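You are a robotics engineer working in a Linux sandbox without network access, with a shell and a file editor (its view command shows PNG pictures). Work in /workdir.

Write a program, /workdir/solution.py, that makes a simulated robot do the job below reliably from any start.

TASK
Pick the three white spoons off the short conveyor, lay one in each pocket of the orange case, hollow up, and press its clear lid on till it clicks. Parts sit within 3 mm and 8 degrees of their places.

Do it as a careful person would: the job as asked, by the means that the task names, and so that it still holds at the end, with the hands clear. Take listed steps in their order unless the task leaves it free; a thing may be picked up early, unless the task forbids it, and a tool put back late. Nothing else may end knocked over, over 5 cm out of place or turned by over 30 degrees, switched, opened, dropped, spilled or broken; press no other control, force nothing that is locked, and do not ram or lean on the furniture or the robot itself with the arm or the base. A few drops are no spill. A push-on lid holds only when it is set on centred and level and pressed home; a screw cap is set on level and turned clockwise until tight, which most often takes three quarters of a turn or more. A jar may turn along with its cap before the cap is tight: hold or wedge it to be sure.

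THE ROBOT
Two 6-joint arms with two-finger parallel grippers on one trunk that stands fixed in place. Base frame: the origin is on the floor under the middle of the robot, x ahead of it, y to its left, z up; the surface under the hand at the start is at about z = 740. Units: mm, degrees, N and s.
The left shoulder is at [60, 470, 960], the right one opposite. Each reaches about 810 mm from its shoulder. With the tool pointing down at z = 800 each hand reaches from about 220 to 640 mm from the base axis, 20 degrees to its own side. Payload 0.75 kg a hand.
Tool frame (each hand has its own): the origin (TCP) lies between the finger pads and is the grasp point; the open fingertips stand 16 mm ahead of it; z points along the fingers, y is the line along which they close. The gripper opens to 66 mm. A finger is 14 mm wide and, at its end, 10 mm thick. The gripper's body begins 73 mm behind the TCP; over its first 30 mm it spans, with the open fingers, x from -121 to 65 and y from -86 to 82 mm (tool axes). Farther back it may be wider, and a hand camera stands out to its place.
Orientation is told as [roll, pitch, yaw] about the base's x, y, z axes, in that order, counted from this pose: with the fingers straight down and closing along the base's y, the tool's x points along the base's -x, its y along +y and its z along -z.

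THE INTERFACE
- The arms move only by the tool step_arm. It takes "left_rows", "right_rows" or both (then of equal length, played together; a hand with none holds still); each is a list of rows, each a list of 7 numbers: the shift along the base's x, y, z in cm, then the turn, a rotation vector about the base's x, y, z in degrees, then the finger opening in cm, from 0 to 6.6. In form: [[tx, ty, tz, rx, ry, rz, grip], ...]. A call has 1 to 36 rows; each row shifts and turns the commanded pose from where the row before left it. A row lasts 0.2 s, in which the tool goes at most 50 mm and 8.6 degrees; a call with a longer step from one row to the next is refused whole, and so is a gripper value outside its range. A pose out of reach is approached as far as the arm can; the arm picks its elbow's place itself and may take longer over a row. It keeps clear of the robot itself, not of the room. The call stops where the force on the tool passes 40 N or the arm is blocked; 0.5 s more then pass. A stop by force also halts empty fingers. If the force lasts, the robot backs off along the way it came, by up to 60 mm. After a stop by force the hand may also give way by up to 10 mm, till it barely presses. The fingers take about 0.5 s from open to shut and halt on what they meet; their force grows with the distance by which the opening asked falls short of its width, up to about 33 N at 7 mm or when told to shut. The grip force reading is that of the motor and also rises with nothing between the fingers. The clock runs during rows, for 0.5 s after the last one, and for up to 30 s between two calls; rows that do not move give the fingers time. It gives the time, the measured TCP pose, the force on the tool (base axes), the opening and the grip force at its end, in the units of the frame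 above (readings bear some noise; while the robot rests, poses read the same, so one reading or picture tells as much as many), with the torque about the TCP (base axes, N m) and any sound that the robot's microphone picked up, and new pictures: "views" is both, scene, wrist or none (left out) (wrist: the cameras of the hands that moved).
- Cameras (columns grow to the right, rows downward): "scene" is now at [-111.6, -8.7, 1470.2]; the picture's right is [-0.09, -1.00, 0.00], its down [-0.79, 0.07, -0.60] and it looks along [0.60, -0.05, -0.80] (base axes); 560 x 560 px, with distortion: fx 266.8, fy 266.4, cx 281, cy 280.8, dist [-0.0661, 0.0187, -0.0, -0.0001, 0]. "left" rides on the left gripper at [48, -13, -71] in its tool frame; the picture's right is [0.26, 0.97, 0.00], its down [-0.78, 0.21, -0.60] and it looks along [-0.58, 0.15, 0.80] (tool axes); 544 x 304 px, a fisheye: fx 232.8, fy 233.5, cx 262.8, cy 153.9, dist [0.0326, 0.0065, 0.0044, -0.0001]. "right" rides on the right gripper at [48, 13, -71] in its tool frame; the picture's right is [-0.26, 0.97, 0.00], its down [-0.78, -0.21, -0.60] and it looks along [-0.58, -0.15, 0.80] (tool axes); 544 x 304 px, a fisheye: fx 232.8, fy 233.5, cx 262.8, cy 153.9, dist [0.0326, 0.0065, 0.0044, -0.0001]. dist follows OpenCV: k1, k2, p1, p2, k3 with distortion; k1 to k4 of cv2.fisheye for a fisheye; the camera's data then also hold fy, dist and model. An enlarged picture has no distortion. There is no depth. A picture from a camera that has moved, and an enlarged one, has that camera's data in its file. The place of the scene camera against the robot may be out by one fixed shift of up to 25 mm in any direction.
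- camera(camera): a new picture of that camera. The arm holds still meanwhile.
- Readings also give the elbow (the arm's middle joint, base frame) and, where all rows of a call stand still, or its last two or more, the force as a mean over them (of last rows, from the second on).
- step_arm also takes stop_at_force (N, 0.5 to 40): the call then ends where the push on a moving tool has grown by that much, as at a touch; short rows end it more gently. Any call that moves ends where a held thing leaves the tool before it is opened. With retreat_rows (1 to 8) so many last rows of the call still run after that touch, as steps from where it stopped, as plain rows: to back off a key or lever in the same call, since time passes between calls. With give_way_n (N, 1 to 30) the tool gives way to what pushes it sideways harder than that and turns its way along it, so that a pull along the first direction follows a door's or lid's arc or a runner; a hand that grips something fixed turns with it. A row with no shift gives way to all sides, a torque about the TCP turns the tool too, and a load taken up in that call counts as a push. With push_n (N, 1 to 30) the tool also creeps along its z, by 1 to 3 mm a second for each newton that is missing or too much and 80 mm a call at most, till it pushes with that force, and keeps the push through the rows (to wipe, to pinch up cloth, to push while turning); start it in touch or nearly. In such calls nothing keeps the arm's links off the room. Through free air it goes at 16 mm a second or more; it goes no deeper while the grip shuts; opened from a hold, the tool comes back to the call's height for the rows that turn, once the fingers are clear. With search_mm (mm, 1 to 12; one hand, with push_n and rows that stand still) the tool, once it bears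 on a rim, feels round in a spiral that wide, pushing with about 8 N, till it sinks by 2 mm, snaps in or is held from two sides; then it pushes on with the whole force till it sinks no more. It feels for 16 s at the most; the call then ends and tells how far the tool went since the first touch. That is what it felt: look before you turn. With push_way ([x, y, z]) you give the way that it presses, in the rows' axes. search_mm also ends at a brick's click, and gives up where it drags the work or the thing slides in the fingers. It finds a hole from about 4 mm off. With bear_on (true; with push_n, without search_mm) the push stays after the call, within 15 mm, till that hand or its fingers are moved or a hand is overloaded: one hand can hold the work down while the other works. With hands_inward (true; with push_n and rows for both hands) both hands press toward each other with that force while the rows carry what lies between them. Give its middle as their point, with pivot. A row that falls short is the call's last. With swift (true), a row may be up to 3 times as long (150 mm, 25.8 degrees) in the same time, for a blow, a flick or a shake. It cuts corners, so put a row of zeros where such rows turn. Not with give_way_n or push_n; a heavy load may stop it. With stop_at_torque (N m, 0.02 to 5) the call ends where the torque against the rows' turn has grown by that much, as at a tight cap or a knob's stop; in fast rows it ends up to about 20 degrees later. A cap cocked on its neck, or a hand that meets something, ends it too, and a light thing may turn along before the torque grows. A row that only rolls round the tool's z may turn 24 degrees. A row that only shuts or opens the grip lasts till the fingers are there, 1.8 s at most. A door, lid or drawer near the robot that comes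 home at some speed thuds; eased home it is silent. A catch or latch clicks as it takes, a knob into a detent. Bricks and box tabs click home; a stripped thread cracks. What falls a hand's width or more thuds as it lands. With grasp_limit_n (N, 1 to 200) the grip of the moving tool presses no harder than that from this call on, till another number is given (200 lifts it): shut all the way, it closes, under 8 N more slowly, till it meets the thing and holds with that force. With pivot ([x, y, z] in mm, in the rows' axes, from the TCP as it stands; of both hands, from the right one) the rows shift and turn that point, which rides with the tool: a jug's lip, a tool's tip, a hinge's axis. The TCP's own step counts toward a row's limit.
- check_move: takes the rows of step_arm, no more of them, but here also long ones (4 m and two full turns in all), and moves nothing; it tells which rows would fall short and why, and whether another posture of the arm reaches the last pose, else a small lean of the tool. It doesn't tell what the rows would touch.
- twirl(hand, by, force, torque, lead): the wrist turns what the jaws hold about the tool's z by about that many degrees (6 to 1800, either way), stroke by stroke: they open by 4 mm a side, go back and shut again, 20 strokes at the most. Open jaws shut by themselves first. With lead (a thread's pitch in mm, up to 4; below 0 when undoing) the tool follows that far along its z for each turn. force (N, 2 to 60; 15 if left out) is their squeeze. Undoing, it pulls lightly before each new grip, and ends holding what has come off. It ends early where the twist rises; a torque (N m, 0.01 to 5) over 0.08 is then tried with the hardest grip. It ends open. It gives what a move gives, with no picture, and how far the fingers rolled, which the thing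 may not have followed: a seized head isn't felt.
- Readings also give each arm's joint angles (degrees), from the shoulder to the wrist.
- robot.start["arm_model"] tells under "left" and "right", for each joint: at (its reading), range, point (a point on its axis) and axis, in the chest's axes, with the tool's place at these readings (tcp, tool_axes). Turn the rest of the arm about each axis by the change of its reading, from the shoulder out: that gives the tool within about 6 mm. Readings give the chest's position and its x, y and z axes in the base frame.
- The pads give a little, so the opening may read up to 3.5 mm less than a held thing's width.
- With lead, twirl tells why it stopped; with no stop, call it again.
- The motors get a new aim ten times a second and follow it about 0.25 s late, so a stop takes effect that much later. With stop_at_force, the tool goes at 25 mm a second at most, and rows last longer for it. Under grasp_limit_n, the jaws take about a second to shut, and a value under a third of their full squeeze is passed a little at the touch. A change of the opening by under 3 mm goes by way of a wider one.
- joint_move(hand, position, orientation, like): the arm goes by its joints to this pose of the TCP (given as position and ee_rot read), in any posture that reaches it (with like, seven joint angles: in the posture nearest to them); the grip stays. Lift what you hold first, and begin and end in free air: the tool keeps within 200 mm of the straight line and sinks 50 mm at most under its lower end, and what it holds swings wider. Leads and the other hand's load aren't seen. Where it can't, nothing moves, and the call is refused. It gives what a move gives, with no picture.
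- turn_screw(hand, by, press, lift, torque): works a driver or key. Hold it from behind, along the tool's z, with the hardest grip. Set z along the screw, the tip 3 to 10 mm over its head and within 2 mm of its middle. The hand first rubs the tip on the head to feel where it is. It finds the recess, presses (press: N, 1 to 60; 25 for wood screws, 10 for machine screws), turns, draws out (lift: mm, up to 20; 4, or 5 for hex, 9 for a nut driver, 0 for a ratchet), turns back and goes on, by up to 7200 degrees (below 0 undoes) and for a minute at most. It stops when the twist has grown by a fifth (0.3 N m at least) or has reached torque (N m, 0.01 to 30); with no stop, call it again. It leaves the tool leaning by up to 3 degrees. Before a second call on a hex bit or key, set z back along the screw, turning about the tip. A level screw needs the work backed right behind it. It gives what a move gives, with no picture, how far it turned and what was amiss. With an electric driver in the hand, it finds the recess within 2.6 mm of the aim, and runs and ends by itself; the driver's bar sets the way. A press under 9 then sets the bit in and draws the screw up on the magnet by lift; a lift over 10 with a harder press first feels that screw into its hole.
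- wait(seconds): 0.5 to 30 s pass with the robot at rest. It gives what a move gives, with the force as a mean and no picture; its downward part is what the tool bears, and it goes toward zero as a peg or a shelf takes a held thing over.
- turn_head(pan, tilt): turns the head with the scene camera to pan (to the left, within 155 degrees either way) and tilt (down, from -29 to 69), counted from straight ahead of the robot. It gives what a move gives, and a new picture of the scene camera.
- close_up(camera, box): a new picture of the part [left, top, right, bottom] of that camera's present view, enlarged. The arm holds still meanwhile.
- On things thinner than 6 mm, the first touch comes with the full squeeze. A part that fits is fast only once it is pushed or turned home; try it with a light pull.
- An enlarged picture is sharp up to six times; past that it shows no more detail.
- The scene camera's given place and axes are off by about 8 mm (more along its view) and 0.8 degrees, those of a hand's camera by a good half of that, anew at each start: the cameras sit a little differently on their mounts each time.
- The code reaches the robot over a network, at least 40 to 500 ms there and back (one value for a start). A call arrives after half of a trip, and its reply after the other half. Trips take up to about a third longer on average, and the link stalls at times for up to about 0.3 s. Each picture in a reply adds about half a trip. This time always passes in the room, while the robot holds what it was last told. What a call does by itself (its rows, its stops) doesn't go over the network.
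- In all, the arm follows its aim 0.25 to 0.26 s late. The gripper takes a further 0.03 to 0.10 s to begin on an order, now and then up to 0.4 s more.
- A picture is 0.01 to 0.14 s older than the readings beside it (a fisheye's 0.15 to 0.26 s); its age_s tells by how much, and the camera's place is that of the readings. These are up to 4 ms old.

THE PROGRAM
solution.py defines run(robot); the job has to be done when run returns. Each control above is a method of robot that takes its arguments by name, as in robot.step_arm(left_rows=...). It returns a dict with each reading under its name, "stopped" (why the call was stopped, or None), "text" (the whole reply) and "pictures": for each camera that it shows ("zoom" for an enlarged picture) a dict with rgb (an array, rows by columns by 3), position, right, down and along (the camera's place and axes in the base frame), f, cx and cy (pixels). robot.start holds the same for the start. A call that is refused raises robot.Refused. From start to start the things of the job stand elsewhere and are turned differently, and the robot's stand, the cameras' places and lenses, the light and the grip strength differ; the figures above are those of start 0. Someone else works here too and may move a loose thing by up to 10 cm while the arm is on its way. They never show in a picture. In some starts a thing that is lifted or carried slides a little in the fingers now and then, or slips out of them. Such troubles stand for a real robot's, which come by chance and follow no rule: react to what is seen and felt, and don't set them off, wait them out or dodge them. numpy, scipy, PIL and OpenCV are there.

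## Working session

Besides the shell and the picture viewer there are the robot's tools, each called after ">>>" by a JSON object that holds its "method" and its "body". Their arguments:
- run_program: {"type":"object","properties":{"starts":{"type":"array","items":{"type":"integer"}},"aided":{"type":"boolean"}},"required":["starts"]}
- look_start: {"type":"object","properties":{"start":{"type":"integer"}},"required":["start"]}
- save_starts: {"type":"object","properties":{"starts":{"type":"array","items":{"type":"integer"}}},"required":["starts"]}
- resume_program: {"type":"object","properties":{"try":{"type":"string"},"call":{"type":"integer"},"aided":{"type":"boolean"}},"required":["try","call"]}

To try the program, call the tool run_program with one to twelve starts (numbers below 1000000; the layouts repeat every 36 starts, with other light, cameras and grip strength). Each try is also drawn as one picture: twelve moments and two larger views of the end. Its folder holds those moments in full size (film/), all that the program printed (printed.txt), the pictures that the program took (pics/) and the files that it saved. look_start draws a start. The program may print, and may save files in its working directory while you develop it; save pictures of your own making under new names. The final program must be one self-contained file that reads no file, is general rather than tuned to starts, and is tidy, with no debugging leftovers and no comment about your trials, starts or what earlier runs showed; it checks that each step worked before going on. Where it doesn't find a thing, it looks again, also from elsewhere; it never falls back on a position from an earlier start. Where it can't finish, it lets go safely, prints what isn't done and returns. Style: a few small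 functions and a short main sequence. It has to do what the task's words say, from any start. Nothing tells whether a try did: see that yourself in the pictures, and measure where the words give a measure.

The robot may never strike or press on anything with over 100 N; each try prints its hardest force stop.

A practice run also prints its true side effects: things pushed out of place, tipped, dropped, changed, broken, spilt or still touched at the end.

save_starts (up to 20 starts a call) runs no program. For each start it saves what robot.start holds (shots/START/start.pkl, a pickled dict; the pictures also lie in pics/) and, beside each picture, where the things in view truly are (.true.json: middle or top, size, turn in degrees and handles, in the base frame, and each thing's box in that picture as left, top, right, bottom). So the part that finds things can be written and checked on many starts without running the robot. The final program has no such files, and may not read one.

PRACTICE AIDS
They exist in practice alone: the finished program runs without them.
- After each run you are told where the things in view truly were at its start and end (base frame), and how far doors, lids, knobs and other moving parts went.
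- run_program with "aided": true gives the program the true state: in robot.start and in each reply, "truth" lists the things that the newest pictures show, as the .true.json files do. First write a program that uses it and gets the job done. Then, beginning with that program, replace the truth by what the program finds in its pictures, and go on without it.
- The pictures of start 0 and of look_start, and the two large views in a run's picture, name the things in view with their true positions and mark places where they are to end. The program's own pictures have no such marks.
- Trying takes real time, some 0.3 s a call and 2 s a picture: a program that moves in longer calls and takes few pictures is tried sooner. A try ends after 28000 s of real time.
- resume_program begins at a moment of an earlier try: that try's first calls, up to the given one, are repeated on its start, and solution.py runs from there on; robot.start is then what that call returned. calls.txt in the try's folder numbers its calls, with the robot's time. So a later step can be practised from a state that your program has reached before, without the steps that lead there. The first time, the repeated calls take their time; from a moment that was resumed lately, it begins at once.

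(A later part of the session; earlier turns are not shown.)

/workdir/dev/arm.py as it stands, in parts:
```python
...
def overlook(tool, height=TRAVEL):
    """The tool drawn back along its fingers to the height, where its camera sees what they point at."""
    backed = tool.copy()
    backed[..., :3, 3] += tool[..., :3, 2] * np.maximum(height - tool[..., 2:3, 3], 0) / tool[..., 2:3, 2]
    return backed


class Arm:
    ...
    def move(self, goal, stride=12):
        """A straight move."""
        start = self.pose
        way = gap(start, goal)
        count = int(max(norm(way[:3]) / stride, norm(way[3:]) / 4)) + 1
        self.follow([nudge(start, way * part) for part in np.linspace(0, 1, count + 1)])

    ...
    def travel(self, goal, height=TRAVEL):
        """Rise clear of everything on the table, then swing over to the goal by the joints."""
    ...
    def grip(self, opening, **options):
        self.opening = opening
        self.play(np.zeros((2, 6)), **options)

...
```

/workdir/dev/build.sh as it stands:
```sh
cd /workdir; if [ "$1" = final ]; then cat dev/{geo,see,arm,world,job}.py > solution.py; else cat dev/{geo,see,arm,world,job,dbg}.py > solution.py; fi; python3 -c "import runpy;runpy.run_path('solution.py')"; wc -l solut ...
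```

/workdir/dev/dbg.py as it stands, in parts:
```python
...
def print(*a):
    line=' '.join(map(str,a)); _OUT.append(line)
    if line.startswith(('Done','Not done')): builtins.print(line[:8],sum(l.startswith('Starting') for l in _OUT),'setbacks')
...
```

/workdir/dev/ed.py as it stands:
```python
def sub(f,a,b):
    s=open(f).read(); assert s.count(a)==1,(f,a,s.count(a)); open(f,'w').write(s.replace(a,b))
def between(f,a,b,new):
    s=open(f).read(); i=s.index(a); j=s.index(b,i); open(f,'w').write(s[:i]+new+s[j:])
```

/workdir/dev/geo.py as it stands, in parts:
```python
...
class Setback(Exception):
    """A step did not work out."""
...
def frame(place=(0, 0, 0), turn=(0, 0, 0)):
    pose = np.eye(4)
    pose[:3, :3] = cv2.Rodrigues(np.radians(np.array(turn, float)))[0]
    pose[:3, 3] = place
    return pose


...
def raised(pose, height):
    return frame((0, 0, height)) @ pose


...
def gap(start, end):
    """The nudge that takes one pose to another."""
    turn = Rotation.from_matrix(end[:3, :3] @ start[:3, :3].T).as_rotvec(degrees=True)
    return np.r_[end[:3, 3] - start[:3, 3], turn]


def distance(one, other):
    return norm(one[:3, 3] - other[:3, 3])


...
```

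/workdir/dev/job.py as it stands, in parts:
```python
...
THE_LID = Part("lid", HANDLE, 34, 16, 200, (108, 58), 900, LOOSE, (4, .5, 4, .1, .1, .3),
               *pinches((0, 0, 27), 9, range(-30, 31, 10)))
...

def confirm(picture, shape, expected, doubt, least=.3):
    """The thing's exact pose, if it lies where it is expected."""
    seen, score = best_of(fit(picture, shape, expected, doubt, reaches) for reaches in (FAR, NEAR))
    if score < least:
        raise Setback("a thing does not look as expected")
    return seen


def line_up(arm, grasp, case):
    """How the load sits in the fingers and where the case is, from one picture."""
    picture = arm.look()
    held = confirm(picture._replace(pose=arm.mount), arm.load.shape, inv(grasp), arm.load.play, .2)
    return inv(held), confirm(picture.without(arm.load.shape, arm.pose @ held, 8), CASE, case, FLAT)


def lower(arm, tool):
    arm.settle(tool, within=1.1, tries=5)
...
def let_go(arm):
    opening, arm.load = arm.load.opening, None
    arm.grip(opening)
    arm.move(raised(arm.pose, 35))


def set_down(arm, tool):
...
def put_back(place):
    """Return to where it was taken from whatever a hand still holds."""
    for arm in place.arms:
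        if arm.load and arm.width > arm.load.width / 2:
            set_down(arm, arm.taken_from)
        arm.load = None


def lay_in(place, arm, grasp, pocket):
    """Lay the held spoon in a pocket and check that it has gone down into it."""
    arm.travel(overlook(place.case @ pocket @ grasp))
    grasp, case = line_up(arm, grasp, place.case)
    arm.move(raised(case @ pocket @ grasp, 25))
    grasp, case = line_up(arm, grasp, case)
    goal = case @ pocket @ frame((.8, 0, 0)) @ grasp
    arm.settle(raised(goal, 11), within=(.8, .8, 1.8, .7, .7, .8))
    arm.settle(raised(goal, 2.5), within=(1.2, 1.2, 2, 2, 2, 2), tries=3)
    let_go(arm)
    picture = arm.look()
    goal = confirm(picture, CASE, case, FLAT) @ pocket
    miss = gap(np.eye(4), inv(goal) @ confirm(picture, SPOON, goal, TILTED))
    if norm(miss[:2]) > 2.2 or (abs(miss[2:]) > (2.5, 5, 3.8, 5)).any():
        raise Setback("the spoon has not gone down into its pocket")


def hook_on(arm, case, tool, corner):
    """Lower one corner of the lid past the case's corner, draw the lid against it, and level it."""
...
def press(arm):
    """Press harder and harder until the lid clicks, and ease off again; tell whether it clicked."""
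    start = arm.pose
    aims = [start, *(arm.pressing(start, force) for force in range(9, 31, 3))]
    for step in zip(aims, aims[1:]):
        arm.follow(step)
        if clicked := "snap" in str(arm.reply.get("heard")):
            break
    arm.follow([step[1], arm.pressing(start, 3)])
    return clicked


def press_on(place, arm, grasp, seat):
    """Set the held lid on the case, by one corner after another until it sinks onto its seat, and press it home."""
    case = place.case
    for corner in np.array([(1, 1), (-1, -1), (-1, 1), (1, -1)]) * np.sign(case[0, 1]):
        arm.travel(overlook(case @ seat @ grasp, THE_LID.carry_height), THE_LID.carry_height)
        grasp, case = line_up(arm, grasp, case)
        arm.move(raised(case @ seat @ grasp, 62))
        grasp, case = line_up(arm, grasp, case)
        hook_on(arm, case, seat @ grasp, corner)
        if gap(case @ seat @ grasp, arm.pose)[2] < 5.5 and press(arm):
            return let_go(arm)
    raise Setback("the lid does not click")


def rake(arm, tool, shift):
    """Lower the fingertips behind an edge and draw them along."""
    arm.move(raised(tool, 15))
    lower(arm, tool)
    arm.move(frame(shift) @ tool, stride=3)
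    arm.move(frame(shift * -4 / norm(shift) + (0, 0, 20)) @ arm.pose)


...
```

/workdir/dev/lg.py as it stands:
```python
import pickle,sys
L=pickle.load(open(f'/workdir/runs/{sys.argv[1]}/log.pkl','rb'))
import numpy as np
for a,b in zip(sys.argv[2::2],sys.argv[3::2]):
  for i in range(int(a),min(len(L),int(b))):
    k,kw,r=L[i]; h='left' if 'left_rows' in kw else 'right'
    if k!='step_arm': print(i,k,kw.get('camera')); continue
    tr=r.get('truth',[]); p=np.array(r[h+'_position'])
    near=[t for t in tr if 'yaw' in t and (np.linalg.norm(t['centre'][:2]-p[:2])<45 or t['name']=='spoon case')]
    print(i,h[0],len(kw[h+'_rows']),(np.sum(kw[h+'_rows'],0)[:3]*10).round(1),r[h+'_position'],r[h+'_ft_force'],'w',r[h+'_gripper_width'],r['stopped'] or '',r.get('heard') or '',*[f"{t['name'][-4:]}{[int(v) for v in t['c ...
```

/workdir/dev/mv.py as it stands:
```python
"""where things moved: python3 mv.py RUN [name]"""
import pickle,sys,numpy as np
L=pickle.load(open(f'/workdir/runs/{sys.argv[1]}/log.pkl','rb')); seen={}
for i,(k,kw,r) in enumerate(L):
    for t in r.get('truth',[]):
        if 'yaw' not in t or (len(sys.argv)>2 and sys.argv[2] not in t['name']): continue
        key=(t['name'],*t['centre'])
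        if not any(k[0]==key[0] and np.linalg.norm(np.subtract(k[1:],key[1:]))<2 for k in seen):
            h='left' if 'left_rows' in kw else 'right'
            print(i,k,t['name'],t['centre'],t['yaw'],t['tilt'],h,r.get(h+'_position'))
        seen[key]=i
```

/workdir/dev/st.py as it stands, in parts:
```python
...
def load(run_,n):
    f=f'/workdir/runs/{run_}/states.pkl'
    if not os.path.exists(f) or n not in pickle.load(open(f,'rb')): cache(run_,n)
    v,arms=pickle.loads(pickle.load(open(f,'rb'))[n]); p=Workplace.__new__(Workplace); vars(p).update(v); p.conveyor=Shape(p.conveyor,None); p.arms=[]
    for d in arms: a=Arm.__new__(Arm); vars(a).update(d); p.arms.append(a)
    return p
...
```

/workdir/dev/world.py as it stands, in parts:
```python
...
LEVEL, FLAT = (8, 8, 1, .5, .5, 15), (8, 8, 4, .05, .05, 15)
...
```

```bash
cd /workdir; python3 dev/j.py 026; grep -h "hooked\|pressed" runs/026_start*/dbg.txt | cut -c1-210
```

```text
026_start39 Done: th  [+1.0 +2.0 z758 y-1 t0] [-0.0 +1.0 z758 y-1 t0] [-1.0 -1.0 z758 y-1 t0] lid z771 case moved 8 0
026_start40 Done: th  [-1.1 +0.9 z758 y-1 t0] [-1.0 +1.0 z758 y0 t0] [-1.0 +1.1 z758 y0 t0] lid z771 case moved 12 3
026_start41 Done: th  [+0.6 +1.4 z758 y0 t0] [+0.0 +0.0 z758 y0 t0] [+0.6 -0.7 z758 y1 t0] lid z771 case moved 9 -1
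026_start42 Done: th  [-0.2 -1.4 z758 y-1 t0] [-0.2 -0.5 z758 y0 t0] [-1.2 -0.8 z758 y0 t0] lid z771 case moved 9 -2
      a thing does not look as expected | 180 FAILED confirm spoon case expected (334.5 207.2 737.7 y102.3 r-0.1 p-0.1) last (335.4 208.0 737.1 y107.3 r-0.1 p-0.1) 0.05 true [349.0, 199.0, 750
026_start43 Done: th  [-0.0 +1.0 z758 y0 t0] [-1.0 +0.0 z758 y-1 t0] [-1.0 +1.0 z758 y0 t0] lid z771 case moved 30 -10
      the spoon has not gone down into its pocket | 106 long spoon (365.0 -21.8 753.0 y179.1 r1.1 p-0.4) d [-1.4  2.3  0.2 -0.5] 0.93 true [360.0, -23.0, 758.0] y179.0 t0
026_start46 Done: th  [+0.3 -1.4 z758 y-1 t0] [-0.4 +0.4 z758 y0 t0] [+0.0 +0.0 z758 y1 t0] lid z771 case moved 16 -4
      a thing does not look as expected | 155 FAILED confirm case lid expected (343.7 -99.5 741.1 y77.2 r0.0 p0.0) last (343.7 -99.5 741.1 y77.2 r0.0 p0.0) 0.00 true [319.0, -162.0, 757.0] y-1
026_start48 Done: th  [+0.1 -0.5 z758 y-1 t0] [-1.9 -0.6 z758 y0 t0] [-1.0 +0.1 z758 y1 t0] lid z771 case moved 42 10
      something holds the fingers up | settle 48 3 [ 1.2 -1.6  6.3 -0.1 -0.2 -0.3] [2.0, -3.9, -2.6]
026_start54 Done: th  [-0.8 -0.5 z758 y0 t0] [+0.3 +2.0 z758 y0 t0] [+0.2 +2.6 z758 y-1 t0] lid z771 case moved 20 -2
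      the spoon has not gone down into its pocket | 180 long spoon (396.2 25.2 753.1 y8.4 r2.8 p1.5) d [1.5 2.1 0.6 0.3] 0.80 true [394.0, 22.0, 758.0] y9.0 t0
      a thing does not look as expected | 223 FAILED confirm spoon case expected (393.7 23.9 737.1 y-81.8 r0.1 p-0.0) last (393.6 23.1 737.2 y-81.8 r0.1 p-0.0) 0.24 true [393.0, 20.0, 750.0] y
026_start57 Done: th  [+0.9 +0.9 z758 y0 t0] [+1.0 +1.0 z758 y0 t0] [+1.0 +0.1 z758 y1 t0] lid z771 case moved 9 0
      # 102 212.1 stopped in row 4 (right hand): the held thing left the tool; the commanded pose is now the
      stopped in row 4 (right hand): the held thing | # 102 212.1 stopped in row 4 (right hand): the held thing left the tool; the commanded pose is now the
      a thing is no longer where it was | 115 FAILED spot long spoon expected (533.7 -63.1 809.9 y99.4 r0.0 p0.0) last (419.3 128.5 754.0 y-37.6 r0.7 p0.7) 0.09 true [552.0, -150.0, 814.0] y98
      # 127 261.1 stopped in row 4 (right hand): the held thing left the tool; the commanded pose is now the
      stopped in row 4 (right hand): the held thing | # 127 261.1 stopped in row 4 (right hand): the held thing left the tool; the commanded pose is now the
026_start69 Done: th  [-1.7 +1.1 z758 y2 t0] [+0.6 +1.9 z758 y1 t0] [+0.4 +1.4 z758 y0 t0] lid z771 case moved 12 -3
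    hooked 171 [1. 1.] [-3.7  5.1  2.  -0.1  0.   0.1] [6.8, -5.3, -3.4] true [382.0, 170.0, 750.0] y-91.0 t0 lid [ 0.  0. 22.] 0.0 t0
    pressed 173 True [[6.8, -5.3, -3.4], [5.9, -3.0, 14.2]] [0.4, 0.2, -3.6] true [380.0, 171.0, 751.0] y-92.0 t0 lid [ 0.  0. 20.] 1.0 t0
    hooked 145 [1. 1.] [-2.9  5.4  1.6  0.2  0.3 -0. ] [-4.6, -13.2, 4.9] true [297.0, 79.0, 750.0] y-92.0 t0 lid [ 0.  0. 22.] 0.0 t0
    pressed 147 True [[-4.6, -13.2, 4.9], [-1.2, -8.1, 17.6]] [-1.8, -7.9, 1.5] true [297.0, 79.0, 750.0] y-92.0 t0 lid [ 0.  0. 21.] 0.0 t0
    hooked 146 [-1. -1.] [-4.1  4.   1.7  0.4  0.1 -0.3] [10.9, 11.0, -0.1] true [377.0, 75.0, 750.0] y102.0 t0 lid [ 0.  0. 23.] 0.0 t0
    pressed 149 True [[8.5, 8.3, 14.4], [-1.6, -6.0, 17.2]] [-8.1, -14.2, 0.8] true [374.0, 74.0, 751.0] y102.0 t0 lid [ 0.  0. 20.] 0.0 t0
    hooked 156 [-1. -1.] [-2.6  2.7  3.9 -0.4 -0.1  0.4] [3.4, -2.0, 4.7] true [342.0, 208.0, 750.0] y103.0 t0 lid [-1.  2. 25.] 0.0 t2
    pressed 165 False [[5.0, -0.1, 35.2], [5.2, -3.1, 38.8]] [4.1, -2.3, -0.9] true [338.0, 209.0, 750.0] y103.0 t0 lid [-1.  4. 25.] 0.0 t2
    hooked 177 [1. 1.] [ 9.3 -7.9  6.5 -0.9 -0.9  0.2] [-8.6, 6.8, 21.6] true [349.0, 199.0, 750.0] y103.0 t0 lid [-3.  3. 28.] 0.0 t1
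    hooked 223 [-1. -1.] [-5.7  4.4  1.5 -0.1 -0.  -0.2] [5.9, -5.3, -2.4] true [339.0, 202.0, 750.0] y101.0 t0 lid [-1.  0. 23.] 0.0 t0
    pressed 226 True [[3.1, -3.3, 13.7], [4.0, -4.4, 16.9]] [-2.5, 2.8, -3.4] true [336.0, 203.0, 751.0] y101.0 t0 lid [ 0.  0. 20.] 0.0 t0
    hooked 184 [-1. -1.] [-3.7  6.6  0.8  0.3 -0.1  0.2] [7.3, 6.7, -1.6] true [358.0, -79.0, 750.0] y89.0 t0 lid [ 0.  0. 23.] 0.0 t1
    pressed 186 True [[7.3, 6.7, -1.6], [4.0, 1.9, 13.8]] [2.3, 2.0, -4.0] true [356.0, -79.0, 751.0] y89.0 t0 lid [ 0.  0. 20.] 0.0 t0
    hooked 198 [-1. -1.] [-4.6  4.5  1.7 -0.2  0.1 -0. ] [7.1, -4.7, -4.1] true [346.0, 147.0, 750.0] y97.0 t0 lid [ 0.  0. 22.] 0.0 t0
    pressed 201 True [[1.8, -0.5, 14.1], [3.3, -2.1, 17.2]] [2.6, -1.5, -3.4] true [344.0, 148.0, 751.0] y97.0 t0 lid [ 0.  0. 20.] 0.0 t0
    hooked 169 [-1. -1.] [-1.3  4.6  1.   0.1  0.1 -0. ] [-4.6, -10.7, 4.7] true [336.0, -26.0, 750.0] y72.0 t0 lid [ 0.  1. 22.] 0.0 t0
    pressed 172 True [[-0.2, -4.1, 16.9], [4.2, 0.0, 22.2]] [-1.0, -3.5, -3.6] true [333.0, -25.0, 751.0] y72.0 t0 lid [ 0.  0. 20.] 0.0 t0
    hooked 252 [1. 1.] [-2.8  3.6  1.1  0.2  0.1  0.4] [10.5, 10.4, -0.7] true [390.0, 23.0, 750.0] y-82.0 t0 lid [-1.  0. 22.] 0.0 t0
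    pressed 255 True [[3.8, 0.8, 14.7], [4.5, 0.2, 19.0]] [-3.3, -6.3, 0.1] true [383.0, 24.0, 751.0] y-81.0 t0 lid [ 0.  0. 21.] 0.0 t0
    hooked 174 [1. 1.] [-3.6  7.2  3.2  0.3  0.1  0.2] [3.0, 1.0, -1.6] true [408.0, 80.0, 750.0] y-91.0 t0 lid [-1.  0. 25.] 0.0 t0
    pressed 176 True [[3.0, 1.0, -1.6], [4.4, 2.8, 15.4]] [-2.2, -4.0, -0.8] true [405.0, 80.0, 751.0] y-92.0 t0 lid [ 0.  0. 20.] 0.0 t0
    hooked 191 [1. 1.] [-3.7  3.3  1.2 -0.3  0.   0.1] [6.1, -3.6, -4.9] true [381.0, 120.0, 750.0] y-72.0 t0 lid [-1.  0. 23.] 0.0 t0
    pressed 193 True [[6.1, -3.6, -4.9], [3.1, -1.0, 14.3]] [-0.5, 1.5, -0.1] true [379.0, 120.0, 750.0] y-72.0 t0 lid [ 0.  0. 21.] 0.0 t0
```

```bash
cd /workdir; sed -n '/^survey 9/,/^survey 15/p' runs/026_start57/dbg.txt | cut -c1-200 | head -40; python3 dev/lg.py 026_start57 98 108 124 131 | cut -c1-220; echo; python3 dev/mv.py 026_start48 "spoon case" | head -12; sed -n 2,12p runs/026_start48/dbg.txt | cut -c1-200
```

```text
survey 94 193.8 case (404.0 71.6 740.1 y-91.5 r0.1 p-0.0) lid (387.0 -157.2 740.0 y98.5 r-0.0 p-0.0) [(534, -64, 810)] {0, 2}
plan 94 spoon right cost 4.0 from (533.9 -63.9 810.0 y97.3 r0.0 p0.0) lean 30 roll -4 to (404.0 71.6 754.1 y-1.5 r0.0 p0.1) 0
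    96 long spoon (540.1 -66.2 810.0 y95.1 r0.0 p0.0) d [ 6.2 -2.3  0.  -2.2] 0.80 true [547.0, -66.0, 814.0] y95.0 t0
    98 long spoon (540.1 -65.6 809.7 y95.1 r0.8 p-0.4) d [ 0.   0.6 -0.2 -0.1] 0.77 true [547.0, -66.0, 814.0] y95.0 t0
      settle 100 2 [-0.4 -0.7 -0.6  0.  -0.2 -0.2] [-10.4, -6.7, 1.3]
    gripped 101 32.9 6.9
  # 102 212.1 stopped in row 4 (right hand): the held thing left the tool; the commanded pose is now the 
Starting the step again: stopped in row 4 (right hand): the held thing left the tool; the commanded pose is now the measured one
      settle 108 3 [ 1.9  1.8 11.3  0.5 -0.4  0. ] [4.5, 2.1, 0.2]
survey 113 226.6 case (404.0 71.6 740.1 y-91.5 r0.1 p-0.0) lid (387.1 -157.1 740.0 y98.3 r-0.0 p-0.0) [(534, -63, 810)] {0, 2}
plan 113 spoon right cost 4.6 from (533.7 -63.1 809.9 y99.4 r0.0 p0.0) lean 30 roll 0 to (510.7 -20.0 810.0 y0.0 r0.0 p0.0) None
    115 FAILED spot long spoon expected (533.7 -63.1 809.9 y99.4 r0.0 p0.0) last (419.3 128.5 754.0 y-37.6 r0.7 p0.7) 0.09 true [552.0, -150.0, 814.0] y98.0 t0
Starting the step again: a thing is no longer where it was
survey 119 242.9 case (404.0 71.7 740.1 y-91.5 r0.1 p-0.0) lid (387.0 -157.1 740.0 y98.5 r-0.0 p-0.0) [(539, -159, 810)] {0, 2}
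plan 119 spoon right cost 3.7 from (539.4 -159.0 809.9 y100.5 r0.0 p0.0) lean 30 roll -4 to (404.0 71.7 754.1 y-1.5 r0.0 p0.1) 0
    121 long spoon (545.9 -164.2 809.8 y97.5 r0.0 p0.0) d [ 6.5 -5.3 -0.1 -3. ] 0.79 true [553.0, -164.0, 814.0] y98.0 t0
    123 long spoon (545.6 -164.4 809.2 y97.4 r2.1 p0.6) d [-0.4 -0.1 -0.6 -0.1] 0.81 true [553.0, -164.0, 814.0] y98.0 t0
      settle 125 2 [ 0.6 -0.7 -0.5  0.  -0.2 -0.3] [-8.6, -3.2, 2.4]
    gripped 126 32.9 7.8
  # 127 261.1 stopped in row 4 (right hand): the held thing left the tool; the commanded pose is now the 
Starting the step again: stopped in row 4 (right hand): the held thing left the tool; the commanded pose is now the measured one
survey 131 267.0 case (403.9 71.6 740.1 y-91.5 r0.1 p-0.0) lid (387.1 -157.1 740.0 y98.2 r-0.0 p-0.0) [(538, -159, 810)] {0, 2}
plan 131 spoon right cost 3.7 from (538.1 -159.1 809.9 y100.7 r0.0 p0.0) lean 30 roll -4 to (403.9 71.6 754.1 y-1.5 r0.0 p0.1) 0
    133 long spoon (544.4 -164.6 809.7 y98.4 r0.0 p0.0) d [ 6.3 -5.5 -0.2 -2.4] 0.80 true [552.0, -164.0, 814.0] y98.0 t0
    135 long spoon (544.6 -164.6 809.3 y98.2 r1.4 p0.4) d [ 0.2 -0.  -0.4 -0.2] 0.77 true [552.0, -164.0, 814.0] y98.0 t0
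      settle 137 2 [-0.9  0.9 -0.5  0.1  0.  -0.2] [-5.1, -1.1, 2.3]
    gripped 138 32.7 7.8
    142 held long spoon [-0.8  0.1 -0.5  0.8 -0.3 -0.6] 0.77 true [354.0, 64.0, 854.0] y-1.0 t5
    142 spoon case (404.8 72.1 741.0 y-91.7 r0.1 p-0.0) d [ 0.9  0.4  1.  -0.2] 0.86 true [411.0, 73.0, 750.0] y-92.0 t0
    144 held long spoon [ 0.   0.  -0.3  0.1  0.8  0.2] 0.72 true [408.0, 71.0, 789.0] y-2.0 t1
    144 spoon case (404.6 71.9 739.6 y-91.6 r0.1 p-0.0) d [-0.2 -0.1 -1.4  0.1] 0.63 true [411.0, 73.0, 750.0] y-92.0 t0
      settle 145 1 [-0.4 -0.2  0.  -0.  -0.1 -0.2] [-6.4, -13.3, 2.3]
      settle 147 2 [-0.  -0.5  0.   0.   0.2 -0.1] [-2.6, -7.3, 2.4]
    150 spoon case (404.9 72.1 739.8 y-91.5 r0.1 p-0.0) d [0.2 0.1 0.2 0. ] 0.66 true [411.0, 73.0, 750.0] y-92.0 t0
    150 long spoon (405.8 71.6 754.4 y-1.6 r1.8 p-0.2) d [ 0.9 -0.5  0.6 -0.1] 0.80 true [412.0, 72.0, 758.0] y-2.0 t0
survey 155 320.2 case (404.0 71.6 740.1 y-91.5 r0.1 p-0.0) lid (387.0 -157.1 740.0 y98.6 r-0.0 p-0.0) [] {0, 1, 2}
98 close_up right
99 r 3 [ -1.8   0.4 -21.4] [548.8, -64.9, 832.0] [3.6, 1.8, 1.3] w 44.1   case[411, 73, 750] -92 t0 poon[547, -66, 814] 95 t0
100 r 2 [-0.5  1.2  0.8] [547.1, -64.7, 830.5] [-10.4, -6.7, 1.3] w 44.1   case[411, 73, 750] -92 t0 poon[547, -66, 814] 95 t0
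101 r 2 [0. 0. 0.] [547.4, -64.5, 830.1] [2.0, -0.6, 1.5] w 32.9   case[411, 73, 750] -92 t0 poon[547, -66, 814] 96 t0
102 r 5 [ 1.7  1.4 57.3] [547.8, -64.0, 844.2] [6.5, 4.0, 1.5] w 17.7 stopped in row 4 (right hand): the held thing left the tool; the commanded pose is now the measured one  case[411, 73, 750] -92 t0 poon[546, -66, 814]
103 r 4 [ 0.9  0.8 37.2] [545.0, -64.2, 862.9] [0.2, -0.4, -3.8] w 0.0   case[411, 73, 750] -92 t0 poon[546, -66, 814] 98 t0
104 r 2 [ 1.6 -0.5  9.3] [548.8, -63.7, 876.2] [12.3, 7.4, -1.1] w 0.0   case[411, 73, 750] -92 t0 poon[546, -66, 814] 98 t0
105 r 4 [ -3.4  -1.9 -45.6] [545.6, -65.8, 840.7] [4.8, 3.7, 0.3] w 0.0   case[411, 73, 750] -92 t0 poon[546, -66, 814] 98 t0
106 r 2 [ 2.4  1.6 -7. ] [546.8, -65.0, 839.2] [-12.2, -6.8, 1.4] w 0.0   case[411, 73, 750] -92 t0 poon[546, -66, 814] 98 t0
107 r 2 [ 0.4  0.4 -7.1] [548.2, -63.7, 836.9] [-12.4, -8.4, 3.8] w 0.0   case[411, 73, 750] -92 t0 poon[547, -65, 814] 98 t1
124 r 3 [ -1.2  -0.2 -21.1] [555.4, -164.4, 831.4] [1.2, 0.4, 2.4] w 44.2   case[411, 73, 750] -92 t0 poon[553, -164, 814] 98 t0
125 r 2 [-0.5  0.7 -0.2] [554.3, -164.8, 829.0] [-8.6, -3.2, 2.4] w 44.5   case[411, 73, 750] -92 t0 poon[553, -164, 814] 98 t0
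126 r 2 [0. 0. 0.] [553.5, -164.3, 828.9] [-5.7, -3.4, 2.3] w 32.9   case[411, 73, 750] -92 t0 poon[553, -164, 814] 98 t0
127 r 5 [ 2.   1.1 56.2] [554.2, -163.9, 847.0] [1.3, -0.2, 2.5] w 16.5 stopped in row 4 (right hand): the held thing left the tool; the commanded pose is now the measured one  case[411, 73, 750] -92 t0 poon[552, -164, 8
128 r 4 [ 1.2  0.7 32.7] [550.1, -164.9, 858.1] [0.5, 0.4, -4.3] w 66.0   case[411, 73, 750] -92 t0 poon[552, -164, 814] 98 t0
129 r 19 [-215.  -337.4  138.4] [343.2, -497.6, 1019.0] [5.9, -0.7, 1.0] w 66.0   case[411, 73, 750] -92 t0
130 close_up scene

0 start spoon case [357.0, 11.0, 750.0] 62.0 0 right [387.6, -224.1, 1037.9]
45 step_arm spoon case [363.0, -44.0, 750.0] 60.0 0 left [360.3, 34.9, 789.1]
46 step_arm spoon case [364.0, -46.0, 751.0] 59.0 0 left [364.0, 31.5, 781.0]
62 step_arm spoon case [339.0, -30.0, 750.0] 72.0 0 left [332.2, 1.1, 777.0]
169 step_arm spoon case [336.0, -26.0, 750.0] 72.0 0 right [337.9, -26.8, 785.1]
172 step_arm spoon case [333.0, -25.0, 751.0] 72.0 0 right [335.2, -26.3, 784.2]
173 step_arm spoon case [331.0, -22.0, 750.0] 72.0 0 right [332.8, -23.9, 784.3]
survey 41 95.8 case (357.9 12.6 740.0 y62.3 r-0.0 p-0.1) lid (354.9 -280.9 740.0 y119.4 r0.0 p-0.0) [(496, 156, 810), (495, -162, 810), (483, -36, 810)] set()
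    44 spoon case (357.3 12.4 739.0 y62.0 r-0.0 p-0.1) d [-0.6 -0.2 -1.  -0.3] 0.83 true [357.0, 11.0, 750.0] y62.0 t0
      settle 48 3 [ 1.2 -1.6  6.3 -0.1 -0.2 -0.3] [2.0, -3.9, -2.6]
Starting the step again: something holds the fingers up
survey 54 136.7 case (364.9 -43.5 740.0 y59.4 r0.0 p-0.1) lid (354.9 -280.9 740.0 y119.3 r0.0 p-0.0) [(496, 156, 810), (495, -162, 810), (483, -36, 810)] set()
    57 spoon case (365.3 -44.7 740.1 y59.3 r0.0 p-0.1) d [ 0.4 -1.2  0.2 -0.1] 0.80 true [365.0, -46.0, 750.0] y59.0 t0
      settle 61 3 [ 0.4  0.1  0.6  0.1 -0.1  0.2] [-0.6, 0.7, 2.5]
    slid 63 left (375.8 -16.0 774.1 y-30.7 r0.1 p20.0) [-42.2  25.    0. ]
survey 68 177.5 case (339.1 -27.3 739.9 y72.2 r-0.1 p-0.0) lid (354.9 -280.9 740.0 y119.2 r0.0 p-0.0) [(496, 156, 810), (495, -162, 810), (483, -36, 810)] set()
plan 68 spoon right cost 0.1 from (495.0 -162.1 809.9 y-77.6 r0.0 p0.0) lean -0 roll 0 to (320.7 -84.4 753.9 y162.2 r0.0 p-0.1) 0
    70 long spoon (501.3 -165.4 810.3 y-78.6 r0.0 p0.0) d [ 6.4 -3.3  0.4 -1. ] 0.77 true [500.0, -168.0, 814.0] y-78.0 t0
```

```bash
cd /workdir; grep -n "" runs/026_start42/dbg.txt | sed -n '/plan 13. lid/,/^.*survey 19/p' | cut -c1-220 | head -32; python3 dev/lg.py 026_start42 149 180 | cut -c1-200
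```

```text
52:plan 137 lid left cost 1.3 from (351.3 -78.0 740.0 y76.5 r-0.0 p-0.0) lean -20 roll 0 to (341.7 207.4 755.1 y102.2 r-0.1 p-0.1) 0
53:    139 case lid (351.5 -83.8 740.1 y75.7 r0.0 p0.0) d [ 0.1 -5.8  0.1 -0.8] 0.84 true [356.0, -82.0, 757.0] y-103.0 t0
54:    141 case lid (351.4 -83.6 741.1 y76.1 r0.0 p0.0) d [-0.1  0.2  1.   0.4] 0.89 true [356.0, -82.0, 757.0] y-103.0 t0
55:      settle 142 1 [ 0.5  0.2  1.1 -0.   0.2 -0.3] [-3.8, 6.2, 2.8]
56:    gripped 145 15.1 33.3
57:    148 held case lid [ 2.6  0.3  7.   0.   0.  -0. ] 0.68 true [335.0, 244.0, 894.0] y-77.0 t2
58:    148 spoon case (342.6 206.2 737.7 y102.2 r-0.1 p-0.1) d [ 0.9 -1.2 -2.4 -0. ] 0.63 true [344.0, 207.0, 750.0] y103.0 t0
59:    150 held case lid [ 2.3 -0.1  6.3 -0.   0.  -0. ] 0.73 true [341.0, 212.0, 822.0] y-77.0 t1
60:    150 spoon case (341.8 205.7 737.5 y102.1 r-0.1 p-0.1) d [-0.8 -0.5 -0.2 -0.2] 0.59 true [344.0, 207.0, 750.0] y103.0 t0
61:      settle 152 2 [-0.6 -0.   0.6 -0.2 -0.1  0. ] [-4.8, 3.1, 0.9]
62:      settle 153 1 [ 0.7 -0.   0.6 -0.2 -0.1 -0.3] [-5.0, 2.5, 2.8]
63:    hooked 156 [-1. -1.] [-2.6  2.7  3.9 -0.4 -0.1  0.4] [3.4, -2.0, 4.7] true [342.0, 208.0, 750.0] y103.0 t0 lid [-1.  2. 25.] 0.0 t2
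64:    pressed 165 False [[5.0, -0.1, 35.2], [5.2, -3.1, 38.8]] [4.1, -2.3, -0.9] true [338.0, 209.0, 750.0] y103.0 t0 lid [-1.  4. 25.] 0.0 t2
65:    168 held case lid [-2.2  0.1 -5.2  0.  -0.   0. ] 0.86 true [338.0, 238.0, 876.0] y-78.0 t3
66:    168 spoon case (334.9 207.8 737.2 y102.4 r-0.1 p-0.1) d [-6.9  2.1 -0.3  0.3] 0.61 true [337.0, 208.0, 750.0] y103.0 t0
67:    170 held case lid [-0.1 -0.1  0.2 -0.   0.   0. ] 0.89 true [334.0, 213.0, 829.0] y-77.0 t2
68:    170 spoon case (334.5 207.2 737.7 y102.3 r-0.1 p-0.1) d [-0.4 -0.6  0.5 -0.1] 0.57 true [337.0, 208.0, 750.0] y103.0 t0
69:      settle 172 2 [-0.6 -0.9  0.1 -0.2 -0.   0. ] [0.6, -1.7, 1.0]
70:      settle 174 2 [ 0.2 -0.3  0.1  0.1 -0.4 -0.1] [0.8, 0.7, 2.8]
71:    hooked 177 [1. 1.] [ 9.3 -7.9  6.5 -0.9 -0.9  0.2] [-8.6, 6.8, 21.6] true [349.0, 199.0, 750.0] y103.0 t0 lid [-3.  3. 28.] 0.0 t1
72:    180 held case lid [-0.4  0.1  1.1  0.   0.  -0. ] 0.67 true [330.0, 243.0, 879.0] y-77.0 t0
73:    180 FAILED confirm spoon case expected (334.5 207.2 737.7 y102.3 r-0.1 p-0.1) last (335.4 208.0 737.1 y107.3 r-0.1 p-0.1) 0.05 true [349.0, 199.0, 750.0] y103.0 t0
74:Starting the step again: a thing does not look as expected
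75:      settle 185 3 [ 0.9 -2.5  5.5 -0.9 -0.2  0.4] [0.9, -0.9, -2.3]
76:survey 191 422.3 case (346.8 199.4 740.1 y102.7 r-0.1 p-0.1) lid (333.7 -80.9 740.0 y76.6 r-0.0 p-0.0) [] {0, 1, 2}
149 l 8 [  9.3 -37.4 -68.6] [343.5, 212.1, 856.0] [-4.6, 2.7, 1.3] w 15.0   case[344, 207, 750] 103 t0 poon[344, 206, 758] -167 t0  lid[341, 212, 822] -77 t1
150 close_up left
151 l 5 [ 13.   -5.2 -36.5] [353.5, 205.3, 820.0] [-3.9, 1.1, 2.0] w 15.0   case[344, 207, 750] 103 t0 poon[344, 206, 758] -167 t0  lid[349, 205, 786] -77 t2
152 l 2 [ 1.  -0.6 -0.2] [354.4, 204.5, 820.4] [-4.8, 3.1, 0.9] w 15.0   case[344, 207, 750] 103 t0 poon[344, 206, 758] -167 t0  lid[349, 204, 786] -77 t3
153 l 2 [ 0.9  0.2 -8.7] [356.0, 204.7, 812.3] [-5.0, 2.5, 2.8] w 15.0   case[344, 207, 750] 103 t0 poon[344, 206, 758] -167 t0  lid[351, 204, 778] -78 t3
154 l 6 [-9.3  2.3  6.1] [350.8, 208.1, 813.6] [6.0, -3.3, -3.3] w 15.0   case[344, 207, 750] 103 t0 poon[344, 206, 758] -167 t0  lid[346, 208, 780] -77 t3
155 l 4 [-4.4  2.4 -2.5] [348.8, 208.6, 813.6] [5.3, -2.8, -4.5] w 15.0   case[344, 207, 750] 103 t0 poon[343, 206, 758] -167 t0  lid[344, 208, 779] -77 t2
156 l 8 [ -7.    5.  -10.4] [345.0, 212.4, 808.3] [3.4, -2.0, 4.7] w 15.0   case[342, 208, 750] 103 t0 poon[341, 207, 758] -167 t0  lid[341, 210, 775] -77 t2
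157 l 2 [-10.6   7.2 -19.1] [345.1, 212.7, 807.3] [2.4, 1.5, 22.5] w 15.1   case[342, 208, 750] 103 t0 poon[341, 207, 758] -167 t0  lid[341, 211, 774] -77 t2
158 l 2 [-2.6  1.8 -3.5] [345.1, 212.7, 806.8] [3.7, 0.8, 26.0] w 15.1   case[342, 208, 750] 103 t0 poon[341, 207, 758] -167 t0  lid[341, 211, 774] -77 t2
159 l 2 [-2.6  1.8 -3.5] [345.1, 212.6, 806.1] [2.8, -1.1, 28.1] w 15.1   case[342, 208, 750] 103 t0 poon[341, 207, 758] -167 t0  lid[341, 211, 774] -77 t2
160 l 2 [-2.7  1.8 -3.4] [344.9, 213.0, 805.4] [2.3, 0.8, 28.7] w 15.1   case[342, 208, 750] 103 t0 poon[341, 207, 758] -167 t0  lid[341, 211, 774] -77 t2
161 l 2 [-2.7  1.9 -3.4] [345.0, 212.9, 804.5] [3.9, 0.4, 32.9] w 15.1   case[342, 208, 750] 103 t0 poon[341, 207, 758] -167 t0  lid[341, 211, 774] -77 t2
162 l 2 [-2.7  1.9 -3.4] [344.9, 213.1, 804.0] [4.5, -0.4, 33.5] w 15.1   case[342, 208, 750] 103 t0 poon[341, 207, 758] -167 t0  lid[341, 211, 774] -77 t2
163 l 2 [-2.7  1.9 -3.3] [344.7, 213.4, 803.1] [5.0, -0.1, 35.2] w 15.1   case[342, 208, 750] 103 t0 poon[341, 207, 758] -167 t0  lid[341, 211, 774] -77 t2
164 l 2 [-2.8  1.9 -3.3] [344.6, 213.5, 802.6] [5.2, -3.1, 38.8] w 15.1   case[342, 208, 750] 103 t0 poon[341, 207, 758] -167 t0  lid[341, 211, 774] -77 t2
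165 l 3 [ 28.6 -19.7  40.3] [340.9, 214.8, 803.5] [4.1, -2.3, -0.9] w 15.1   case[338, 209, 750] 103 t0 poon[338, 208, 758] -167 t0  lid[337, 213, 775] -77 t2
166 l 10 [ -4.2  -2.3 100. ] [332.1, 214.4, 894.7] [0.1, -0.3, -5.4] w 15.1   case[337, 208, 750] 103 t0 poon[337, 208, 758] -167 t0  lid[330, 215, 865] -77 t2
167 l 3 [ 5.5 29.9  7.2] [339.6, 238.9, 905.5] [5.1, -3.9, -1.9] w 15.1   case[337, 208, 750] 103 t0 poon[323, 267, 758] -167 t0 poon[337, 208, 758] -167 t0  lid[338, 238, 876] -78 t3
168 close_up left
169 l 6 [ -2.  -30.9 -51. ] [336.1, 214.0, 858.9] [-3.8, 3.5, 0.5] w 15.1   case[337, 208, 750] 103 t0 poon[337, 208, 758] -167 t0  lid[334, 213, 829] -77 t2
170 close_up left
171 l 5 [ -5.7   3.6 -46.6] [334.8, 213.8, 815.4] [0.3, 0.4, 3.0] w 15.1   case[337, 208, 750] 103 t0 poon[337, 208, 758] -167 t0  lid[333, 210, 787] -78 t6
172 l 2 [-0.3  3.7 -1.5] [331.9, 215.1, 813.7] [0.6, -1.7, 1.0] w 15.1   case[337, 208, 750] 103 t0 poon[337, 208, 758] -167 t0  lid[330, 212, 785] -77 t5
173 l 2 [ 0.7  1.1 -8.2] [333.2, 216.0, 807.2] [-1.7, -0.2, 4.6] w 15.1   case[337, 208, 750] 103 t0 poon[337, 208, 758] -167 t0  lid[331, 212, 779] -77 t5
174 l 2 [-2.2 -1.7 -1.5] [332.9, 216.0, 805.5] [0.8, 0.7, 2.8] w 15.1   case[337, 208, 750] 103 t0 poon[337, 208, 758] -167 t0  lid[331, 213, 778] -77 t5
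175 l 6 [10.7 -4.1  0.5] [338.8, 211.7, 805.5] [-7.4, 5.0, 9.4] w 15.1   case[342, 205, 750] 103 t0 poon[342, 204, 758] -167 t0  lid[336, 209, 778] -77 t5
176 l 3 [ 2.8 -1.2 -0.5] [340.6, 210.3, 805.7] [-5.9, 4.6, 9.8] w 15.1   case[343, 204, 750] 103 t0 poon[343, 203, 758] -167 t0  lid[338, 207, 778] -77 t4
177 l 6 [ 5.6 -2.2 -7.8] [349.8, 204.0, 805.6] [-8.6, 6.8, 21.6] w 15.1   case[349, 199, 750] 103 t0 poon[349, 198, 758] -167 t0  lid[346, 202, 778] -77 t1
178 l 10 [ -1.1  -4.2 106.5] [344.8, 207.1, 890.3] [0.2, 0.0, -5.0] w 15.1   case[349, 199, 750] 103 t0 poon[349, 198, 758] -167 t0  lid[343, 207, 861] -77 t1
179 l 3 [-17.2  38.9  11.3] [331.5, 242.8, 908.7] [4.6, -5.0, -2.7] w 15.1   case[349, 199, 750] 103 t0 poon[336, 258, 758] -167 t0  lid[330, 243, 879] -77 t0
```

```bash
cd /workdir; for d in runs/02[56]_*; do grep -h "held case lid" $d/dbg.txt | head -2 | awk -v d=${d##*/} '{printf "%s ", $0} END{print d}' | sed 's/held case lid//g; s/true \[[^]]*\]//g; s/  */ /g'; done; echo; grep -h "held long spoon" runs/026_*/dbg.txt | sed 's/true \[[^]]*\]//' | python3 -c "
import sys,re,numpy as np
A=np.array([[float(x) for x in re.findall(r'-?\d+\.\d*',l.split('spoon')[1])[:7]] for l in sys.stdin])[::2]
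np.set_printoptions(suppress=True,precision=1); print(len(A),A.mean(0),A.std(0)); print(A[(abs(A[:,:3]).max(1)>2)|(abs(A[:,3:6]).max(1)>4)])"
```

```text
 184 [-0.2 0. -0.8 0. 0. 0. ] 0.84 y-78.0 t2 186 [-0. 0. -0. -0. 0. 0.] 0.92 y-78.0 t1 025_start38
025_start39
025_start42
025_start54
025_start57
 158 [-1.1 0.1 -0.3 0. -0. 0. ] 0.92 y-90.0 t2 160 [0. 0.1 0.1 0. 0. 0. ] 0.89 y-90.0 t0 025_start59
025_start69
 174 [-1.5 -0.1 3.3 -0. 0. 0. ] 0.77 y89.0 t2 176 [-3.4 -0. 10.2 -0. 0. -0. ] 0.90 y89.0 t1 025_start70
 163 [-0.7 0.1 0. 0. -0. 0. ] 0.91 y89.0 t1 165 [-0.2 0.1 0.3 0. -0. 0. ] 0.91 y88.0 t0 026_start39
 137 [ 0.9 -0.3 -0.1 -0. 0. -0.1] 0.70 y-93.0 t1 139 [ 0. -0.1 -0. -0. 0. -0. ] 0.77 y-93.0 t1 026_start40
 139 [-0.9 -0.1 0.2 0. 0. -0. ] 0.91 y-78.0 t0 141 [-0. 0. 0.1 0. 0. -0. ] 0.91 y-77.0 t0 026_start41
 148 [ 2.6 0.3 7. 0. 0. -0. ] 0.68 y-77.0 t2 150 [ 2.3 -0.1 6.3 -0. 0. -0. ] 0.73 y-77.0 t1 026_start42
 173 [-1.1 -0.1 0.2 -0. 0. -0. ] 0.53 y90.0 t1 175 [-0. -0. 0. -0. 0. -0.] 0.55 y89.0 t1 026_start43
 189 [-0.2 0.2 0.1 0. -0. 0. ] 0.91 y-83.0 t1 191 [ 0. -0. 0. -0. -0. -0.] 0.91 y-84.0 t0 026_start46
 159 [-0.8 -0.2 0.4 -0. 0. -0. ] 0.88 y-108.0 t2 161 [-0. -0. 0. 0. -0. -0.] 0.83 y-108.0 t0 026_start48
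 221 [-1.1 -0.1 0.9 -0. 0. -0. ] 0.92 y-82.0 t1 223 [-0.1 -0.1 0.1 0. 0. -0. ] 0.88 y-82.0 t0 026_start54
 166 [-0.8 -0.1 -0.4 -0. 0. -0. ] 0.88 y89.0 t4 168 [ 0.1 0. 0.1 0. -0. 0. ] 0.91 y89.0 t0 026_start57
 179 [-0.2 0. -0.4 -0. 0. 0. ] 0.91 y-72.0 t2 181 [-0. -0. 0. -0. 0. 0.] 0.91 y-72.0 t1 026_start69

32 [-0.   0.  -0.   0.1 -0.6  0.3  0.8] [0.9 0.2 0.9 0.6 2.5 1.6 0.1]
[[-0.8 -0.3 -0.2  1.9 -5.9  1.1  0.8]
 [-0.7  0.5  1.7 -0.2 -8.   4.7  0.8]
 [-2.   0.3  1.6  0.4 -6.2  3.9  0.8]
 [ 0.9 -0.4  0.3 -0.6  1.6  4.6  0.6]
 [-0.8 -0.4  0.7  2.  -7.4  1.7  0.7]]
```

```bash
cd /workdir/dev; python3 - <<'E'
from ed import *
sub('job.py',"""        if arm.load and arm.width > arm.load.width / 2:
            set_down(arm, arm.taken_from)
        arm.load = None
""","""        if arm.load:
            arm.grip(0)
        if arm.load and arm.width > 3:
            set_down(arm, arm.taken_from)
        arm.load = None
""")
sub('job.py',"def confirm(picture, shape, expected, doubt, least=.3):","def confirm(picture, shape, expected, doubt, least=.3):")
sub('job.py',"CASE, case, FLAT)\n\n\ndef lower","CASE, case, FLAT, .17)\n\n\ndef lower")
between('job.py',"def press_on(","def rake(",'''def press_on(place, arm, planned, seat):
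    """Set the held lid on the case, by one corner after another until it sinks onto its seat, and press it home."""
    case, grasp = place.case, planned
    for corner in np.array([(1, 1), (-1, -1), (-1, 1), (1, -1)]) * np.sign(case[0, 1]):
        arm.travel(overlook(case @ seat @ grasp, THE_LID.carry_height), THE_LID.carry_height)
        grasp, case = line_up(arm, grasp, case)
        arm.move(raised(case @ seat @ grasp, 62))
        grasp, case = line_up(arm, grasp, case)
        if distance(grasp, planned) > 6:
            raise Setback("the lid has slid in the fingers")
        hook_on(arm, case, seat @ grasp, corner)
        if gap(case @ seat @ grasp, arm.pose)[2] < 5.5 and press(arm):
            return let_go(arm)
    raise Setback("the lid does not click")


''')
sub('job.py',"range(9, 31, 3)","range(9, 25, 3)")
sub('job.py',"goal = case @ pocket @ frame((.8, 0, 0)) @ grasp","goal = frame((-.3, 0, 0)) @ case @ pocket @ frame((.7, 0, 0)) @ grasp")
E
cd ..; bash dev/build.sh
```

```text
1054 solution.py
```

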